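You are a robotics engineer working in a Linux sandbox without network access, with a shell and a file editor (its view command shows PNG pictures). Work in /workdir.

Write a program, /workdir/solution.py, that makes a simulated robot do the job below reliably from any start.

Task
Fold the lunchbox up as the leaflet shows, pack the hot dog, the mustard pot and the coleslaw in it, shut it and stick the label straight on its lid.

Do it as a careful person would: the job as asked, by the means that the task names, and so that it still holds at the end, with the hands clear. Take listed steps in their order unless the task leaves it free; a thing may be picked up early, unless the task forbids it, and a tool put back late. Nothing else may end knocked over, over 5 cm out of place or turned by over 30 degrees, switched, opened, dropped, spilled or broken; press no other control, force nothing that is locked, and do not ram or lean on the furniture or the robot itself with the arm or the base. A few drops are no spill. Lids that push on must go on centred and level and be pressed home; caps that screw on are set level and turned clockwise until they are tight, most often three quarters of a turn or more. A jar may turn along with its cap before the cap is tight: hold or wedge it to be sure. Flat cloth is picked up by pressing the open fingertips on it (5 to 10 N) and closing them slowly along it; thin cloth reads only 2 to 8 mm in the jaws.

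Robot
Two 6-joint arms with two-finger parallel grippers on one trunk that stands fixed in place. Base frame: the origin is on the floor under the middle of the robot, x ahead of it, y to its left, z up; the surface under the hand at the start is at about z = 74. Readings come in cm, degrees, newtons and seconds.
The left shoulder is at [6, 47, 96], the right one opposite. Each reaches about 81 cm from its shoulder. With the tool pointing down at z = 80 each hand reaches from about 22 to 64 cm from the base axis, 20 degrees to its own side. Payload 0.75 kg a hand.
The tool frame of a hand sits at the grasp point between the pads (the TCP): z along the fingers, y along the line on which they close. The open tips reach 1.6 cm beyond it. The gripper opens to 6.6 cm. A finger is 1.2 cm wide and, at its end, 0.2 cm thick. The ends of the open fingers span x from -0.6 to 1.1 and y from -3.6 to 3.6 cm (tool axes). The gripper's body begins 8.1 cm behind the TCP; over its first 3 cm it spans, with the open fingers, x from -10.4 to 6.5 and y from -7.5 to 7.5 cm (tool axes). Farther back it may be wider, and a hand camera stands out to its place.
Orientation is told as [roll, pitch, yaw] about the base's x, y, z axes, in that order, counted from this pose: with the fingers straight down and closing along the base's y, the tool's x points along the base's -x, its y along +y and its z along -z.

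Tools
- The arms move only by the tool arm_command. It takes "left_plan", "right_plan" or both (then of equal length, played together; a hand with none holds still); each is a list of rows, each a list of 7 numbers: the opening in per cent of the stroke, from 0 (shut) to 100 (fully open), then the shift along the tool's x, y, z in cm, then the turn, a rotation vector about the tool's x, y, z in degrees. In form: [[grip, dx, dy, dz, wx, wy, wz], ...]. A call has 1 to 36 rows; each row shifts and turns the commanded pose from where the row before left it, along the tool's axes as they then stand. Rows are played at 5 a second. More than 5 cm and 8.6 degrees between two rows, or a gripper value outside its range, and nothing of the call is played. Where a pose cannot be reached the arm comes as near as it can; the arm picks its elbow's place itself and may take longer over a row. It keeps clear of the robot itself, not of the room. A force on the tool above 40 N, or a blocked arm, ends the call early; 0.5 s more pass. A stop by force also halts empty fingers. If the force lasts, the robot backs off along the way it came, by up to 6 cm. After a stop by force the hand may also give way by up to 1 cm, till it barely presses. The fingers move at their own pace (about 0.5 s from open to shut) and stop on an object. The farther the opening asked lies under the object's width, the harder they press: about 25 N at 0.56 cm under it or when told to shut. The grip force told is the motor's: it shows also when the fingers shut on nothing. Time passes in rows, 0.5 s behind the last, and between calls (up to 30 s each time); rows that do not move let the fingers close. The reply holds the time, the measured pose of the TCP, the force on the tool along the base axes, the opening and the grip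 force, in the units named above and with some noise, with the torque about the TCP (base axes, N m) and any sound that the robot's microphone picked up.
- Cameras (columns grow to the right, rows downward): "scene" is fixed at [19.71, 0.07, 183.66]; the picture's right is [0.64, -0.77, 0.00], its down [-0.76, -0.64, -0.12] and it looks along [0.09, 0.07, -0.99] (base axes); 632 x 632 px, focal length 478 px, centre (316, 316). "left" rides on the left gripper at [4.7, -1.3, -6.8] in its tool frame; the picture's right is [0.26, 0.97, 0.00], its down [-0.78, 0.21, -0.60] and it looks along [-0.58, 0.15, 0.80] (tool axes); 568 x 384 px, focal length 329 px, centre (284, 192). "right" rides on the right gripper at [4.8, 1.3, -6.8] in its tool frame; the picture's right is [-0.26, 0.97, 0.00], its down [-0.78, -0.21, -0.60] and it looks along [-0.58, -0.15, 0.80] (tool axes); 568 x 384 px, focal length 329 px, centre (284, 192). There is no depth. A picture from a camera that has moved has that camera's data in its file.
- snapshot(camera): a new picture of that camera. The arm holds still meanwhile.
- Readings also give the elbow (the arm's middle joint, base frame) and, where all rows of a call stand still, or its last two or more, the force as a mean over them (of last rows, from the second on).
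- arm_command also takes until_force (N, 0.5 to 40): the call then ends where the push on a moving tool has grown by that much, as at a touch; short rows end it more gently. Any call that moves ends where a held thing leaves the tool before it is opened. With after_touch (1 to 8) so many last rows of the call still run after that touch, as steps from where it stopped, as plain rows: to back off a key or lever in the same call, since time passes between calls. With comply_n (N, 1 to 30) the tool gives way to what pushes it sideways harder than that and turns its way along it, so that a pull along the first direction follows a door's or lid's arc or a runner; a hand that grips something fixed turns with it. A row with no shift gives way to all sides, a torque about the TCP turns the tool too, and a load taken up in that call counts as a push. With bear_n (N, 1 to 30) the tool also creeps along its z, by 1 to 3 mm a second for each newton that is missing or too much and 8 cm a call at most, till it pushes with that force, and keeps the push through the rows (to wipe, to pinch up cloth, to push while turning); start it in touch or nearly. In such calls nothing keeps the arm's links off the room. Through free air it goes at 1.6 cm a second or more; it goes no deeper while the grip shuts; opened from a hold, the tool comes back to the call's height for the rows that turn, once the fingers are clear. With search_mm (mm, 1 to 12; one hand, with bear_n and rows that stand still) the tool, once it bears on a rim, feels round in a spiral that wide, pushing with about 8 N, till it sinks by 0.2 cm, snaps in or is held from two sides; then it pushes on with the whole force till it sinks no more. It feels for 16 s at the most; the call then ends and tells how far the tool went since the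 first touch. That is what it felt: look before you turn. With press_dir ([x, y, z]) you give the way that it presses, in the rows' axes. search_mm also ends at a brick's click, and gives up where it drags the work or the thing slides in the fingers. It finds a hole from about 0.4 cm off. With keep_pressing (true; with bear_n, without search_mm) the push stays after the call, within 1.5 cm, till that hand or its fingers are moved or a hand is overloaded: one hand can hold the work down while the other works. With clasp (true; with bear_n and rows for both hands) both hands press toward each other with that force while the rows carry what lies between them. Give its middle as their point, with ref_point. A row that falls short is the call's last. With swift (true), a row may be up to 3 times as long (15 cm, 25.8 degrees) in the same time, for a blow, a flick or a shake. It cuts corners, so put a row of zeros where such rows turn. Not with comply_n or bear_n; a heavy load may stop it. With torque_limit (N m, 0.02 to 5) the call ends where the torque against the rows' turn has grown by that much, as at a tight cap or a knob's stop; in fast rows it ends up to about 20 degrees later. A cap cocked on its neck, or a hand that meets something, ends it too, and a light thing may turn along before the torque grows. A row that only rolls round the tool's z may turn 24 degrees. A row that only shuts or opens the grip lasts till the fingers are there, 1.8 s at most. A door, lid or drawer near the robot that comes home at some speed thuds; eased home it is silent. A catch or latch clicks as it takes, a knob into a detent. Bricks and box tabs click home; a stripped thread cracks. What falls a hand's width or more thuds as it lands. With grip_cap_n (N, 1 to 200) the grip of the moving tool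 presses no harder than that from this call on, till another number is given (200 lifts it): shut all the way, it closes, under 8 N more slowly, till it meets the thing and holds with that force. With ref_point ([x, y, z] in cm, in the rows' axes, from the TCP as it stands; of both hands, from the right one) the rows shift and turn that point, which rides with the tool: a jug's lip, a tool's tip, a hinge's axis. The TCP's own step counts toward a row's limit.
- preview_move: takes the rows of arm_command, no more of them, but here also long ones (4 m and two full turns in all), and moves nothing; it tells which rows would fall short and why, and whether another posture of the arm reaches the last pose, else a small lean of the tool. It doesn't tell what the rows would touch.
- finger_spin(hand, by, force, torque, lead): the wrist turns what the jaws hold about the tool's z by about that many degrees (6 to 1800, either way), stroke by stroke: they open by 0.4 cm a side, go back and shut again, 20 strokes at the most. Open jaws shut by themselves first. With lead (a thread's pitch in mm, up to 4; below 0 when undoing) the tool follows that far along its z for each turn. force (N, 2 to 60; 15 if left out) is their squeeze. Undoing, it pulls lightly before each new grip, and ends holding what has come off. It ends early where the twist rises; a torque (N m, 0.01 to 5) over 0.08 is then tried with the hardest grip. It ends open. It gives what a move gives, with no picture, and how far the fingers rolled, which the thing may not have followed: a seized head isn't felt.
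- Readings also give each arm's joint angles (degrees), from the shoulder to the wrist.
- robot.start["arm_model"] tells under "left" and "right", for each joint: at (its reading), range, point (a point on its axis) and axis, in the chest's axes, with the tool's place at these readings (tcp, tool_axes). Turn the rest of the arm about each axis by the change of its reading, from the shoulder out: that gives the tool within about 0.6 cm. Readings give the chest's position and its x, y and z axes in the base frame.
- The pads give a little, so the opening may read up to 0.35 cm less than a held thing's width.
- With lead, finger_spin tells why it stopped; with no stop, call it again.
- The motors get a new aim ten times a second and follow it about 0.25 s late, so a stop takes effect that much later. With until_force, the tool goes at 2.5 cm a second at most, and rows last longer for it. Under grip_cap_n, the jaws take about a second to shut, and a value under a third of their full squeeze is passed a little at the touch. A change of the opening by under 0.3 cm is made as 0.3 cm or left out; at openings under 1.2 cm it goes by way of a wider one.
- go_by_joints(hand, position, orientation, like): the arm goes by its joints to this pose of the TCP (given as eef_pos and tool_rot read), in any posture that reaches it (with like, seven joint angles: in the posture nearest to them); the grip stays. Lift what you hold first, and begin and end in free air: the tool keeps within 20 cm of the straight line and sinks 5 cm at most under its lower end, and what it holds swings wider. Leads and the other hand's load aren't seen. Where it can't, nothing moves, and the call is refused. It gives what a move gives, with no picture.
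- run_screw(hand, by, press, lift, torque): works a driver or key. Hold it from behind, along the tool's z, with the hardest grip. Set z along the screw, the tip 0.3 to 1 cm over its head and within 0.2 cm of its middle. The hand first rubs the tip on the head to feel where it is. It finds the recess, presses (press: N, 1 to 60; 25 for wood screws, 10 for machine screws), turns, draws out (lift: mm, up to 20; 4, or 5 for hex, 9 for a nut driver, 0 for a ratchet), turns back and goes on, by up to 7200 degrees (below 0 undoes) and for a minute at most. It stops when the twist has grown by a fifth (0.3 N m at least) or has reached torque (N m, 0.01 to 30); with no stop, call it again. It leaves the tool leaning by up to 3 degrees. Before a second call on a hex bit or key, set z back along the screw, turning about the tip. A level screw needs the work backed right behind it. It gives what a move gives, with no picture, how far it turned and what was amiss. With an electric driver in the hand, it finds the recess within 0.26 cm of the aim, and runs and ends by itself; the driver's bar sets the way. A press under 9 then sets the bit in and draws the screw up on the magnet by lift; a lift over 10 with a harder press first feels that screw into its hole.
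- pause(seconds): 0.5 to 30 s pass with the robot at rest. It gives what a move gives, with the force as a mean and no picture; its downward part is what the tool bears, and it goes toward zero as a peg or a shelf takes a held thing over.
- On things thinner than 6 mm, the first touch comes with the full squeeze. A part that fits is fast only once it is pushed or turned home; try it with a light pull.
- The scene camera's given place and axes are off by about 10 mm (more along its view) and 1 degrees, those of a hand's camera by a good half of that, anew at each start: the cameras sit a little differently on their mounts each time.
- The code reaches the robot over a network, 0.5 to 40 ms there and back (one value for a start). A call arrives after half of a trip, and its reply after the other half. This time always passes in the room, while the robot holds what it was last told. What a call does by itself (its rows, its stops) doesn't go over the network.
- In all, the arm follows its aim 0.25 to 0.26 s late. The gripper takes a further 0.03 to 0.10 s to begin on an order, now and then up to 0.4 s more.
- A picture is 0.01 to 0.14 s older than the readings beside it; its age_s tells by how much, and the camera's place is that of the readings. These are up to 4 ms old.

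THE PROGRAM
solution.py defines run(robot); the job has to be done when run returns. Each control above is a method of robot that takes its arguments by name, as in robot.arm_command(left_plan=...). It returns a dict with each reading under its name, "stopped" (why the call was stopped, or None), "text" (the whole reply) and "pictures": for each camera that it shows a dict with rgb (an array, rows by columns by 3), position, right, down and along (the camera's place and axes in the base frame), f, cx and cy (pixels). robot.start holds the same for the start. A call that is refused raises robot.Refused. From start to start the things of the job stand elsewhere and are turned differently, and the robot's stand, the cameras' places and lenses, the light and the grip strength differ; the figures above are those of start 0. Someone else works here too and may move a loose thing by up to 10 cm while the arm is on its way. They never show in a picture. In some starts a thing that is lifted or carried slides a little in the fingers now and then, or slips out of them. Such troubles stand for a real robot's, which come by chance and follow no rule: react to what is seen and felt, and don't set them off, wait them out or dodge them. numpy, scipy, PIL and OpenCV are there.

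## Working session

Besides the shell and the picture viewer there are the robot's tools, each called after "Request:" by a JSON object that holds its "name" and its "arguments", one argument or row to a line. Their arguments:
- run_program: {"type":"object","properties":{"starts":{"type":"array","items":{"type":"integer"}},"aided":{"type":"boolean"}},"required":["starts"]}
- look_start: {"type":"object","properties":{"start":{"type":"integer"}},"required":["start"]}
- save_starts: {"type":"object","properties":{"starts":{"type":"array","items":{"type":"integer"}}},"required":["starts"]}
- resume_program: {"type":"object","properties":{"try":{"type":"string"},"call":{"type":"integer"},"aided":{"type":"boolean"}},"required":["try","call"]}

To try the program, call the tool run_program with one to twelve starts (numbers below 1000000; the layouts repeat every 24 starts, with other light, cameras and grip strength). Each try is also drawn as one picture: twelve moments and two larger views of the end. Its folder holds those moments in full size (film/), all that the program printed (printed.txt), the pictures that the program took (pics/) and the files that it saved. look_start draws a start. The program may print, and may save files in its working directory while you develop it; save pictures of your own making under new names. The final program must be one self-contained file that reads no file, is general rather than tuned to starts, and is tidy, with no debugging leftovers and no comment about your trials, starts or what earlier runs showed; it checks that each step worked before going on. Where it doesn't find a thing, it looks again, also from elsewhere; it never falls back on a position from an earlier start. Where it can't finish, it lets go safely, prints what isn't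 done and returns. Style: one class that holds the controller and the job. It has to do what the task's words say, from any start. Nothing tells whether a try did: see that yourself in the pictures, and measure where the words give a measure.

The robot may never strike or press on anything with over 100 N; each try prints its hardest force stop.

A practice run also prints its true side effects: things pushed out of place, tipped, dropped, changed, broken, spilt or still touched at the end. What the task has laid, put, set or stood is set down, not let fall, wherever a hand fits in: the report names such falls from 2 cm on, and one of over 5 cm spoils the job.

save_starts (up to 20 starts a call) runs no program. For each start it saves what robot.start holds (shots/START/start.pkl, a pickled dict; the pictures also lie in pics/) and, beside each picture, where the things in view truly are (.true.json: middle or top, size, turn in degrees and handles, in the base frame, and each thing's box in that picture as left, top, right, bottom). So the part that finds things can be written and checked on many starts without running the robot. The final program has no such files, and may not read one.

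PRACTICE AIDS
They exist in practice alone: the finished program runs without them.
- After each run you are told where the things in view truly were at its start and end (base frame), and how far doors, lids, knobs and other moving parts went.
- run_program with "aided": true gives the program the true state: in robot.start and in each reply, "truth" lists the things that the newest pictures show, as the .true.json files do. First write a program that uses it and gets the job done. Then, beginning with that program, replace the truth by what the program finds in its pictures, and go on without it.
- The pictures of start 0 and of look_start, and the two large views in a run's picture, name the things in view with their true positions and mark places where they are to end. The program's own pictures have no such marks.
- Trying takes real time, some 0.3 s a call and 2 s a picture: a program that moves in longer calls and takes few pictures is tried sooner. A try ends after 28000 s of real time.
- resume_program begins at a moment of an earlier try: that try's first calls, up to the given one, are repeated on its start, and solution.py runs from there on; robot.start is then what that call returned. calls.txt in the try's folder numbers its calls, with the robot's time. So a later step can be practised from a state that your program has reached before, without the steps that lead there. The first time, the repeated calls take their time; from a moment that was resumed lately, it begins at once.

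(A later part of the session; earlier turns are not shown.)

```bash
cd /workdir; ls; ls dev src; wc -l src/*.py; cat src/p0.py src/p1.py
```

```text
dev
pics
runs
shots
solution.py
src
start0
v
dev:
L.sh
__pycache__
base0.py
build.sh
cal.pkl
cal.py
calcache.pkl
core.py
data5.pkl
dry.py
dry.sh
dry2.py
eb.py
ed.py
ev.py
f1.py
flat.py
fp.py
fv.py
geo.py
h.py
job.py
kin.py
lab.py
mk.sh
old
rv.py
st.py
sum.sh
sweep.py
t1.py
t2.py
t3.py
t4.py
tl.py
tv.py
util.py
vis.py

src:
__pycache__
final.py
p0.py
p1.py
p2.py
p3.py
p4.py
p5.py
  1825 src/final.py
   351 src/p0.py
   250 src/p1.py
   310 src/p2.py
   110 src/p3.py
   502 src/p4.py
   302 src/p5.py
  3650 total
"""Fold the lunchbox, pack it, shut it and label it.

Units are cm, degrees and newtons. The box frame lies on the table under the middle of the box's floor,
with x toward the lid's hinge and y to the left. A place is (x, y, yaw) in the base frame.
"""
import heapq
import itertools
import re
from collections import Counter, namedtuple
from functools import partial
from types import SimpleNamespace

import cv2
import numpy as np
from scipy.ndimage import minimum_filter1d
from scipy.optimize import least_squares
from scipy.spatial import ConvexHull, cKDTree
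from scipy.spatial.transform import Rotation

# p is the middle between the ends of the fingers; push is a force that the hand is to exert there.
Pose = namedtuple('Pose', 'p R gap push')
Block = namedtuple('Block', 'centre R size radius')
Panel = namedtuple('Panel', 'parent pivot axis outline')

HANDS = ('left', 'right')
SIDE = {'left': 1, 'right': -1}
OTHER = {'left': 'right', 'right': 'left'}
TABLE = 74.0
UP = np.array([0.0, 0.0, 1.0])
ZERO = np.zeros(3)

SHOULDER = {hand: np.array([6.0, 47.0 * SIDE[hand], 96.0]) for hand in HANDS}
UPPER_ARM, FOREARM, HAND_LENGTH, CRANK = 30.59, 30.0, 19.97, 11.24
JOINT_RANGE = np.array([[-172, 172], [-101, 67], [25, 175], [-172, 172], [-102, 123], [-172, 172]])
JOINT_SIGN = {'left': np.array([-1, 1, 1, -1, 1, -1]), 'right': np.ones(6)}
JOINT_GIVE = np.array([.3, .25, .18, .5, .6, 1.0])  # degrees per N m
STROKE = 6.6
TIP = np.array([0.4, 0.0, 1.6])
CAMERA = {hand: np.array([4.75, -1.27 * SIDE[hand], -6.81]) for hand in HANDS}
GAZE = {hand: np.array([-.448, .11 * SIDE[hand], .887]) for hand in HANDS}  # between the fingertips

FOOD = {'hot dog': (16.6, 5.4, 3.6), 'coleslaw': (5.6, 5.6, 3.4), 'mustard pot': (4.4, 4.4, 2.7)}
# x and y at which each is set down in the box, and the hand's azimuth and tilt there
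PACKING = {'hot dog': (-.2, 0, 90, -15), 'coleslaw': (-2.25, 3.6, 0, 14), 'mustard pot': (-2, -4, 0, 14)}
WALL, LID, LABEL_HEIGHT, LABEL_Y = 6.45, 12.5, 7.5, -2.0

# Places to which the box is brought so that both arms reach what they have to.
BLANK_PLACE = np.array([30.2, 6.6, 0])
PACKING_PLACE = np.array([38.0, 12, 0])
LID_PLACE = np.array([38.0, 6, 0])

FURNITURE = {
    'table': Block(np.array([40, 0, TABLE - 10]), np.eye(3), np.array([200, 300, 20]), 0),
    'stand': Block(np.array([-1, 0, 80]), np.eye(3), np.array([38.2, 132, 6.8]), 0),
    'leaflet': Block(np.array([71.5, 5, 86]), Rotation.from_euler('y', .35).as_matrix(), np.array([6, 46, 32]), 0),
}


def sin(angle):
    return np.sin(np.radians(angle))


def cos(angle):
    return np.cos(np.radians(angle))


def rot_x(angle):
    c, s = cos(angle), sin(angle)
    return np.array([[1, 0, 0], [0, c, -s], [0, s, c]])


def rot_y(angle):
    c, s = cos(angle), sin(angle)
    return np.array([[c, 0, s], [0, 1, 0], [-s, 0, c]])


def rot_z(angle):
    c, s = cos(angle), sin(angle)
    return np.array([[c, -s, 0], [s, c, 0], [0, 0, 1]])


def rot_vector(vector):
    return Rotation.from_rotvec(vector, degrees=True).as_matrix()


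def turn_between(first, second):
    return Rotation.from_matrix(first.T @ second).as_rotvec(degrees=True)


def norm(vector):
    return np.linalg.norm(vector, axis=-1)


def aim(azimuth, tilt, roll=0):
    """Tool axes for fingers that point toward the azimuth, tilted from straight down."""
    return rot_z(azimuth) @ rot_y(180 - tilt) @ rot_z(roll)


def to_world(place, points):
    return np.asarray(points) @ rot_z(place[2]).T + [place[0], place[1], TABLE]


def to_local(place, points):
    return (np.asarray(points) - [place[0], place[1], TABLE]) @ rot_z(place[2])


def pose_at(point, R, gap=0.0, finger=0, push=ZERO):
    """The pose that has one fingertip (finger = 1 or -1), or the middle of both (0), at the point."""
    return Pose(np.asarray(point) - finger * R[:, 1] * (gap / 2 + .1), R, gap, push)


def shifted(pose, shift=ZERO, gap=None, push=ZERO):
    return Pose(pose.p + shift, pose.R, pose.gap if gap is None else gap, push)


def raised(pose, height, gap=None):
    return shifted(pose, height * UP, gap)


def pressed(pose, force):
    return shifted(pose, push=-force * UP)


def blend(a, b, share):
    return Pose(a.p + (b.p - a.p) * share, a.R @ rot_vector(turn_between(a.R, b.R) * share),
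                a.gap + (b.gap - a.gap) * share, a.push + (b.push - a.push) * share)


def arm_chain(hand, joints):
    """The TCP, the tool axes, and a point on and the direction of each joint's axis."""
    waist = rot_z(joints[0])
    elbow = SHOULDER[hand] + waist @ rot_y(joints[1] + CRANK)[:, 2] * UPPER_ARM
    forearm = waist @ rot_y(joints[1] + joints[2]) @ rot_z(joints[3])
    wrist = elbow + forearm[:, 2] * FOREARM
    R = forearm @ rot_y(joints[4]) @ rot_z(joints[5])
    points = np.array([SHOULDER[hand], SHOULDER[hand], elbow, wrist, wrist, wrist])
    axes = np.array([UP, waist[:, 1], waist[:, 1], forearm[:, 2], forearm[:, 1], R[:, 2]])
    return wrist + R[:, 2] * HAND_LENGTH, R, points, axes


def forward(hand, joints):
    return arm_chain(hand, joints)[:2]


def inverse(hand, tcp, R):
    wrist = tcp - R[:, 2] * HAND_LENGTH - SHOULDER[hand]
    reach = norm(wrist)
    if not 5 < reach < UPPER_ARM + FOREARM:
        raise ValueError(f'the {hand} arm cannot reach that far')
    waist = np.degrees(np.arctan2(wrist[1], wrist[0]))
    shoulder = np.degrees(np.arctan2(norm(wrist[:2]), wrist[2]) - np.arccos(
        (UPPER_ARM ** 2 + reach ** 2 - FOREARM ** 2) / (2 * UPPER_ARM * reach))) - CRANK
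    elbow = 180 + CRANK - np.degrees(np.arccos(
        (UPPER_ARM ** 2 + FOREARM ** 2 - reach ** 2) / (2 * UPPER_ARM * FOREARM)))
    rest = (rot_z(waist) @ rot_y(shoulder + elbow)).T @ R
    return np.r_[waist, shoulder, elbow, np.degrees([np.arctan2(rest[1, 2], rest[0, 2]),
                                                     np.arccos(np.clip(rest[2, 2], -1, 1)),
                                                     np.arctan2(rest[2, 1], -rest[2, 0])])]


def arm_statics(hand, joints):
    """The TCP's lever about each joint, and the torque of the arm's weight on it (N m)."""
    tcp, R, points, axes = arm_chain(hand, joints)
    shoulder, elbow, wrist = points[1:4]
    torque = np.zeros(6)
    for last, mass, centre in ((2, .8, .3 * shoulder + .7 * elbow), (3, .75, .4 * elbow + .6 * wrist),
                               (6, .9, wrist + 7 * R[:, 2] - 1.2 * R[:, 0])):
        torque[:last] -= mass * .0981 * np.cross(axes, centre - points)[:last, 2]
    return np.cross(axes, tcp - points), torque


def lattice(*axes):
    return np.stack(np.meshgrid(*axes, indexing='ij'), -1).reshape(-1, len(axes)).astype(float)


def wire_frame(corners):
    """Points along the edges of a convex body."""
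    edges = {pair for face in ConvexHull(corners).simplices for pair in itertools.combinations(sorted(face), 2)}
    points = [np.linspace(corners[a], corners[b], 2 + int(norm(corners[a] - corners[b]) / 1.8)) for a, b in edges]
    return np.unique(np.vstack(points).round(2), axis=0)


def hand_shape(hand):
    """Points on the gripper, seen from the fingertips, how they move with the opening, and its parts."""
    finger = np.vstack([lattice((-.1, .9), (0, .2), (1.6,)), lattice((-1.9, 2.4), (.3, 2.7), (-4.3,)),
                        lattice((-2.8, 2.6), (0, 4.1), (-7.6,))])
    parts = [(finger, 1), (finger * [1, -1, 1], -1),
             (lattice((-3.2, 2.6), (-7.5, 7.5), (-8.3, -11.5)), 0),
             (lattice((-3, 3), (-3.5, 3.5), (-11.5, -22)), 0),
             (lattice((-2.1, 2.1), (-2.1, 2.1), (-1.5, 1.3)) @ rot_y(25).T + [-8, 0, -11], 0),
             (lattice((-6.5, -3), (-1.3, 1.3), (-11.5, -13.5)), 0),
             (lattice((4.2, 6.5), (-1.1, 1.1), (-6.5, -9.5)) - [0, 1.4 * SIDE[hand], 0], 0)]
    wires = [(wire_frame(corners) - TIP, side) for corners, side in parts]
    return (np.vstack([wire for wire, _ in wires]),
            np.vstack([np.tile([0, side / 2, 0], (len(wire), 1)) for wire, side in wires]),
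            np.cumsum([len(wire) for wire, _ in wires[:-1]]))


HAND_SHAPE = {hand: hand_shape(hand) for hand in HANDS}


def hand_points(hand, pose):
    points, opening, _ = HAND_SHAPE[hand]
    return (points + opening * pose.gap) @ pose.R.T + pose.p


def block_at(place, size, foot=0.0, radius=0.0):
    return Block(to_world(place, [0, 0, foot + size[2] / 2]), rot_z(place[2]), np.array(size), radius)


def block_distance(block, points):
    """The least signed distance of the points from a block with rounded upright edges."""
    over = abs((points - block.centre) @ block.R) - block.size / 2
    if block.radius:
        flat = over[:, :2] + block.radius
        over = np.c_[norm(np.maximum(flat, 0)) + np.minimum(flat.max(1), 0) - block.radius, over[:, 2]]
    return (norm(np.maximum(over, 0)) + np.minimum(over.max(1), 0)).min()


def block_rim(block):
    rim = lattice(np.linspace(-1, 1, 9), np.linspace(-1, 1, 5), (0,))
    rim = rim[abs(rim).max(1) == 1]
    if block.radius:
        rim /= norm(rim)[:, None]
    return rim * block.size / 2 @ block.R.T + block.centre


def food_block(name, place):
    return block_at(place, FOOD[name], radius=0 if name == 'hot dog' else FOOD[name][0] / 2)


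def blank_panels():
    """The panels of the flat blank, parents first. Each folds up about its axis through its pivot."""
    def across(*half):
        return [*half, *((x, -y) for x, y in half[::-1])]

    panels = {
        'floor': Panel(None, (0, 0), (0, 0), across((6.4, 10.32), (-6.4, 10.32))),
        'front': Panel('floor', (-6.4, 0), (0, 1), across((-6.4, 10), (-12.7, 10))),
        'back': Panel('floor', (6.4, 0), (0, -1), across((12.7, 10), (6.4, 10))),
        'lid': Panel('back', (12.7, 0), (0, -1), across((25.2, 9.2), (12.7, 9.2))),
        'flap': Panel('lid', (25.2, 0), (0, -1), across((30.9, 6.5), (30.25, 8.05), (28.7, 8.7), (25.2, 8.7))),
    }
    for hand, side in SIDE.items():
        for name, parent, outline in (
                ('front ear', 'front', [(-6.7, 10), (-6.9, 15.9), (-11, 15.9), (-12.3, 13.4), (-12.5, 10)]),
                ('back ear', 'back', [(12.5, 10), (12.3, 13.4), (11, 15.9), (6.9, 15.9), (6.7, 10)]),
                ('outer', 'floor', [(6.5, 10.32), (6.5, 16.62), (-6.5, 16.62), (-6.5, 10.32)]),
                ('top', f'{hand} outer', [(6.2, 16.62), (6.2, 17.32), (-6.2, 17.32), (-6.2, 16.62)]),
                ('inner', f'{hand} top', [(6.15, 17.32), (5.85, 23.4), (-5.85, 23.4), (-6.15, 17.32)]),
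                ('wing', 'lid', [(24.5, 9.2), (22.7, 14.55), (18.6, 14.55), (16.27, 13.35), (13.96, 11.34),
                                 (13, 9.2)])):
            outline = [(x, side * y) for x, y in outline][::side]
            panels[f'{hand} {name}'] = Panel(parent, (0, outline[0][1]), (side, 0), outline)
    return panels


PANELS = blank_panels()


def panel_marks(name):
    """Sample points on a panel's face and edges, and the half planes that bound it."""
    def on_hinge(panel, *ends):
        return panel.parent and all(abs((end - panel.pivot) @ panel.axis[::-1]) < .01 for end in ends)

    corners = np.array(PANELS[name].outline, float)
    sides = np.roll(corners, -1, 0) - corners
    normals = sides[:, ::-1] * [1, -1] / norm(sides)[:, None]
    bounds = (normals * corners).sum(1)
    low, size = corners.min(0), np.ptp(corners, axis=0)
    counts = np.ceil(size / 1.6)
    face = low + (lattice(*map(np.arange, counts)) + .5) * size / counts
    face = face[(face @ normals.T < bounds).all(1)]
    rim = []
    for start, side in zip(corners, sides):
        if not any(on_hinge(child, start, start + side) for child in PANELS.values() if child.parent == name):
            count = int(np.ceil(norm(side)))
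            crease = bool(on_hinge(PANELS[name], start, start + side))
            rim += [[*(start + side * (k + .5) / count), 0, *(side / count), 0, crease] for k in range(count)]
    rim = np.reshape(rim, (-1, 7))
    return SimpleNamespace(face=np.c_[face, np.zeros(len(face))], area=np.prod(size / counts),
                           rim=rim[:, :3], along=rim[:, 3:6], crease=rim[:, 6] > 0,
                           normals=normals, bounds=bounds, middle=np.r_[low + size / 2, 0], size=np.r_[size, .3])


MARKS = {name: panel_marks(name) for name in PANELS}


def panel_frames(angles):
    """Each panel's rotation and shift from the flat blank into the box frame."""
    frames = {}
    for name, panel in PANELS.items():
        angle = angles.get(name, 0.0)
        if panel.parent:
            R, shift = frames[panel.parent]
            pivot = np.r_[panel.pivot, 0]
            fold = rot_x(panel.axis[0] * angle) if panel.axis[0] else rot_y(panel.axis[1] * angle)
        else:
            R, shift, pivot, fold = np.eye(3), .15 * UP, np.array([-6.4, 0, 0]), rot_y(-angle)
        frames[name] = R @ fold, shift + R @ (pivot - fold @ pivot)
    return frames


def blank_outline():
    """Points and outward normals along those edges of the flat blank that border on the table."""
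    lines = [[(30.9, 0), (30.9, 6.5), (30.6, 7.63), (29.82, 8.42), (28.7, 8.7), (25.3, 8.7)],
             [(24.5, 9.3), (22.7, 14.55), (18.6, 14.55), (17.4, 14.0), (16.27, 13.35), (15.07, 12.39),
              (13.96, 11.34), (13.4, 10.35)],
             [(12.5, 10.4), (12.3, 13.4), (11.0, 15.9), (6.9, 15.9)],
             [(6.15, 17.3), (5.85, 23.4), (4.6, 23.4)], [(2.2, 23.4), (-2.2, 23.4)],
             [(-4.6, 23.4), (-5.85, 23.4), (-6.15, 17.3)],
             [(-6.9, 15.9), (-11, 15.9), (-12.3, 13.4), (-12.5, 10.2)], [(-12.7, 9.9), (-12.7, 1.3)]]
    rows = []
    for line in map(np.array, lines):
        for start, side in zip(line, np.diff(line, axis=0)):
            count = max(1, int(norm(side) / .5))
            normal = side[::-1] * [1, -1] / norm(side)
            rows += [[*(start + side * (k + .5) / count), 0, *normal, 0] for k in range(count)]
    rows = np.vstack([rows, np.array(rows) * [1, -1, 1, 1, -1, 1]])
    return rows[:, :3], rows[:, 3:]


OUTLINE, OUTWARD = blank_outline()


def ramp(values, low, high):
    return np.clip((values - low) / (high - low), 0, 1)


def contrast(figure, ground):
    return figure / figure.sum() - ground / ground.sum()


def blur(image, sigma):
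    return cv2.GaussianBlur(image, (0, 0), sigma)


def grow(image, pixels):
    return cv2.dilate(image, np.ones((2 * round(pixels) + 1,) * 2, np.uint8))


def project(camera, points):
    local = (points - camera.position) @ camera.R
    return local[..., :2] / np.maximum(local[..., 2:], .01) * camera.focal + camera.centre


def sample(image, pixels):
    pixels = np.clip(pixels, -9, 9999).astype(np.float32)
    return cv2.remap(image, pixels[..., 0], pixels[..., 1], cv2.INTER_LINEAR)


class LunchboxPacker:
    """The controller of the two arms, the eyes, and the job."""

    def __init__(self, robot):
        self.robot = robot
        self.reading = robot.start
        self.offset = {hand: np.zeros(6) for hand in HANDS}
        self.mount = {hand: np.zeros(7) for hand in HANDS}
        self.scene_camera = None
        self.command = {hand: self.joints(hand) for hand in HANDS}
        self.wanted = {hand: self.joints(hand) for hand in HANDS}
        self.lead = {hand: np.zeros(6) for hand in HANDS}
        self.bias = {hand: np.zeros(6) for hand in HANDS}
        self.goal = {hand: self.measured(hand) for hand in HANDS}
        self.clicks = 0
        self.box = None
        self.angles = dict.fromkeys(PANELS, 0.0)
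        self.unsure = {}
        self.hold = None
        self.carried = None
        self.food = {}
        self.label = None
        self.done = set()
        self.tries = Counter()

    # ---- Arm control

    def call(self, name, **arguments):
        try:
            reply = getattr(self.robot, name)(**arguments)
        except self.robot.Refused as refusal:
            raise RuntimeError(f'{name} was refused: {refusal}') from refusal
        if 'left_eef_pos' in reply:
            self.reading = reply
        self.clicks += sum(line.count('click') for line in reply['text'].splitlines() if 'heard' in line)
        return reply

    def joints(self, hand):
        """The joint readings, sharpened by the finer reading of the TCP."""
        joints = np.delete(self.reading[f'{hand}_joint angles'], 2) * JOINT_SIGN[hand]
        miss = self.reading[f'{hand}_eef_pos'] - forward(hand, joints)[0]
        joints[:3] += np.degrees(np.linalg.lstsq(arm_statics(hand, joints)[0][:3].T, miss, rcond=.05)[0])
        return joints

    def pose_of(self, hand, joints, gap):
        tcp, R = forward(hand, joints + self.offset[hand])
        return pose_at(tcp + R @ TIP, R, gap)

    def measured(self, hand):
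        return self.pose_of(hand, self.joints(hand), self.reading[f'{hand}_finger_gap'])

    def solve(self, hand, pose):
        """The joint readings at which the hand has the pose, leaning it off a stretched wrist."""
        joints = inverse(hand, pose.p - pose.R @ TIP, pose.R)
        if joints[4] < 10 + self.offset[hand][4]:
            joints[4] = 10 + self.offset[hand][4]
            R = forward(hand, joints)[1]
            joints = inverse(hand, pose.p - R @ TIP, R)
        joints -= self.offset[hand]
        if (joints < JOINT_RANGE[:, 0]).any() or (joints > JOINT_RANGE[:, 1]).any():
            raise ValueError(f'the {hand} arm would be at the end of a joint')
        return joints

    def drive(self, hand, pose):
        """The joint command that makes up for friction and sag and gives the pose's push."""
        joints = self.solve(hand, pose)
        levers, weight = arm_statics(hand, joints)
        friction = np.array([.17, .55 + .08 * abs(weight[1]), .45 + .035 * abs(weight[2]), .2, .3, .2])
        sag = weight * [0, .14, .12, .15, .3, 0] + [0, .22, 0, 0, -.1, 0]
        self.lead[hand] = np.clip(self.lead[hand] + 12 * (joints - self.wanted[hand]), -1, 1)
        self.wanted[hand] = joints
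        return joints + self.lead[hand] * friction - sag + self.bias[hand] + JOINT_GIVE * (levers @ pose.push) / 100

    def anchor(self, hand, pose):
        """Command the pose outright, so that the relative rows that follow have a known origin."""
        joints = self.drive(hand, pose)
        tcp, R = forward(hand, joints)
        self.call('go_by_joints', hand=hand, position=tcp.tolist(),
                  orientation=Rotation.from_matrix(R * [-1, 1, -1]).as_euler('xyz', degrees=True).tolist(),
                  like=np.insert(joints * JOINT_SIGN[hand], 2, 0).tolist())
        self.command[hand] = joints
        self.goal[hand] = pose._replace(gap=self.goal[hand].gap)

    def row(self, hand, pose):
        joints = self.drive(hand, pose)
        origin, axes = forward(hand, self.command[hand])
        tcp, R = forward(hand, joints)
        while norm(tcp - origin) > 4.9 or norm(turn_between(axes, R)) > 8.5:
            joints = .1 * self.command[hand] + .9 * joints
            tcp, R = forward(hand, joints)
        self.command[hand], self.goal[hand] = joints, pose
        return np.r_[np.clip(pose.gap / STROKE * 100, 0, 100), (tcp - origin) @ axes, turn_between(axes, R)].tolist()

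    def play(self, tracks, **options):
        """Play a list of poses for each hand, one pose a row."""
        length = max(map(len, tracks.values()))
        tracks = {hand: track + track[-1:] * (length - len(track)) for hand, track in tracks.items()}
        first = restarts = 0
        while first < length:
            plans = {f'{hand}_plan': [self.row(hand, pose) for pose in track[first:first + 36]]
                     for hand, track in tracks.items()}
            reply = self.call('arm_command', **plans, **options)
            trouble = reply['stopped'] or ('out of reach' if 'out of reach' in reply['text'] else '')
            stop_row = re.search(r'row (\d+)', trouble)
            if not trouble:
                first += 36
            elif 'left the tool' in trouble and restarts < 3:
                # Card that gives way between the fingers is reported like a lost grip.
                restarts += 1
                first = min(length, first + (int(stop_row.group(1)) if stop_row else 36)) - 1
                for hand in HANDS:
                    self.anchor(hand, tracks[hand][first] if hand in tracks else self.goal[hand])
            else:
                for hand in HANDS:
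                    self.command[hand] = self.wanted[hand] = self.joints(hand)
                    self.goal[hand] = self.measured(hand)._replace(gap=self.goal[hand].gap)
                raise RuntimeError(trouble)

    def move(self, ways, speed=12.0, dwell=0, **options):
        """Move the hands together in straight lines through their lists of poses."""
        tracks = {hand: [] for hand in ways}
        start = {hand: self.goal[hand] for hand in ways}
        for leg in range(max(map(len, ways.values()))):
            end = {hand: way[min(leg, len(way) - 1)] for hand, way in ways.items()}
            rows = int(np.ceil(max(max(norm(end[hand].p - start[hand].p) / (.2 * speed),
                                       norm(turn_between(start[hand].R, end[hand].R)) / 4.8,
                                       norm(end[hand].push - start[hand].push) / 5, .1) for hand in ways)))
            for hand in ways:
                tracks[hand] += [blend(start[hand], end[hand], (k + 1) / rows) for k in range(rows)]
            start = end
        for hand, track in tracks.items():
            for pose in track:
                self.solve(hand, pose)
        self.play({hand: track + track[-1:] * dwell for hand, track in tracks.items()}, **options)

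    def go(self, hand, *way, **options):
        self.move({hand: way}, **options)

    def grip(self, hand, gap, **options):
        self.go(hand, self.goal[hand]._replace(gap=gap), dwell=3, **options)
        return self.measured(hand).gap

    def trim(self, hand):
        """Aim beyond the goal by as much as a load keeps the soft joints short of it."""
        self.bias[hand] = np.clip(self.bias[hand] + .8 * (self.wanted[hand] - self.joints(hand)), -2.5, 2.5)

    # ---- Getting about

    def surroundings(self, *without):
        """Everything that stands around the box, as blocks."""
        blocks = {**FURNITURE, **{name: food_block(name, place) for name, place in self.food.items()}}
        if self.label is not None:
            middle = to_world(self.label, [2.66, 0, 0])
            blocks['feeder'] = block_at((*middle[:2], self.label[2]), (11.8, 12, LABEL_HEIGHT))
            blocks['label'] = block_at(self.label, (11.4, 7.6, .1), LABEL_HEIGHT)
        return [block for name, block in blocks.items() if name not in without]

    def card_blocks(self, place=None):
        place = self.box if place is None else place
        return [Block(to_world(place, R @ MARKS[name].middle + shift), rot_z(place[2]) @ R, MARKS[name].size, 0)
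                for name, (R, shift) in panel_frames(self.angles).items()]

    def room(self, hand, pose, blocks):
        """How far (up to 4 cm) the hand would be from the blocks; far below zero if out of reach."""
        try:
            self.solve(hand, pose)
        except ValueError:
            return -99.0
        return self.clearance(hand_points(hand, pose), blocks)

    def strain(self, hand, pose):
        """Grows from 0 to 1 as the wrist is rolled to the end of its range."""
        return (abs(self.solve(hand, pose)[[3, 5]]).max() / JOINT_RANGE[5, 1]) ** 4

    @staticmethod
    def clearance(points, blocks):
        low, high = points.min(0), points.max(0)
        return min([4.0] + [block_distance(block, points) for block in blocks if (
            abs(2 * block.centre - low - high) < abs(block.R) @ block.size + high - low + 8).all()])

    def sweep(self, hand, start, end):
        """The rows of a move that is straight in the joints."""
        first, last = self.solve(hand, start), self.solve(hand, end)
        rough = [forward(hand, joints) for joints in np.linspace(first, last, 7)]
        rows = 1 + int(6 * max(max(norm(b[0] - a[0]) / 3.2, norm(turn_between(a[1], b[1])) / 6)
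                               for a, b in zip(rough, rough[1:])))
        return [self.pose_of(hand, first + (last - first) * share, start.gap + (end.gap - start.gap) * share)
                for share in np.linspace(0, 1, rows + 1)[1:-1]] + [end]

    def route(self, hand, end, other):
        """Rows to the pose that keep clear of all that is known and of the other hand's pose."""
        start = shifted(self.goal[hand])
        blocks = self.surroundings() + self.card_blocks()
        neighbour = cKDTree(hand_points(OTHER[hand], other))

        def clear(pose):
            points = hand_points(hand, pose)
            return min(self.clearance(points, blocks), neighbour.query(points, distance_upper_bound=6)[0].min() - 1.5)

        def cost(track):
            shortfall = max(min(2, *(room - .2 + .15 * norm(pose.p - at.p) for at, room in ends)) - clear(pose)
                            for pose in track)
            return len(track) + 200 * max(0, shortfall)

        ends = [(pose, clear(pose)) for pose in (start, end)]
        outward = np.array([0, SIDE[hand], .4])
        nodes = [start, end, self.parked(hand)]
        for pose in (start, end):
            detours = (4 * UP, 9 * UP, 16 * UP, -6 * pose.R[:, 2], 7 * outward, 15 * outward,
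                       [-5, 0, 7], [-5, 10 * SIDE[hand], 12], (TABLE + 32 - pose.p[2]) * UP)
            nodes += [node for node in map(partial(shifted, pose), detours) if self.room(hand, node, blocks) > 1]
        queue, ticket, reached = [(0, 0, 0, 0, None, [])], itertools.count(1), set()
        while True:
            _, _, spent, node, origin, rows = heapq.heappop(queue)
            if node in reached:
                continue
            ahead = norm(nodes[node].p - end.p) / 3.2
            if origin is not None:
                leg = self.sweep(hand, nodes[origin], nodes[node])
                spent += 2 + cost(leg + [blend(a, b, .5) for a, b in zip([nodes[origin]] + leg, leg)]) / 2
                heapq.heappush(queue, (spent + ahead, next(ticket), spent, node, None, rows + leg))
            elif node == 1:
                return rows
            else:
                reached.add(node)
                for k, pose in enumerate(nodes):
                    least = sum(max(norm(a.p - b.p) / 3.2, norm(turn_between(a.R, b.R)) / 6)
                                for a, b in ((nodes[node], pose), (pose, end)))
                    heapq.heappush(queue, (spent + 1.3 * least + 5 * (k != 1), next(ticket), spent, k, node, rows))

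    def travel(self, ends):
        """Bring the hands to their poses through free air, together where they stay well apart."""
        tracks, poses = {}, dict(self.goal)
        for hand, end in ends.items():
            tracks[hand] = self.route(hand, end, poses[OTHER[hand]])
            poses[hand] = end
        if len(tracks) == 2:
            for k in range(max(map(len, tracks.values()))):
                left, right = (hand_points(hand, tracks[hand][min(k, len(tracks[hand]) - 1)]) for hand in HANDS)
                if cKDTree(left).query(right, distance_upper_bound=5)[0].min() < 4:
                    for hand, track in tracks.items():
                        self.play({hand: track})
                    return
        if tracks:
            self.play(tracks)

    @staticmethod
    def parked(hand):
        return pose_at([30, 44 * SIDE[hand], 98], aim(-25 * SIDE[hand], 10), STROKE)
```

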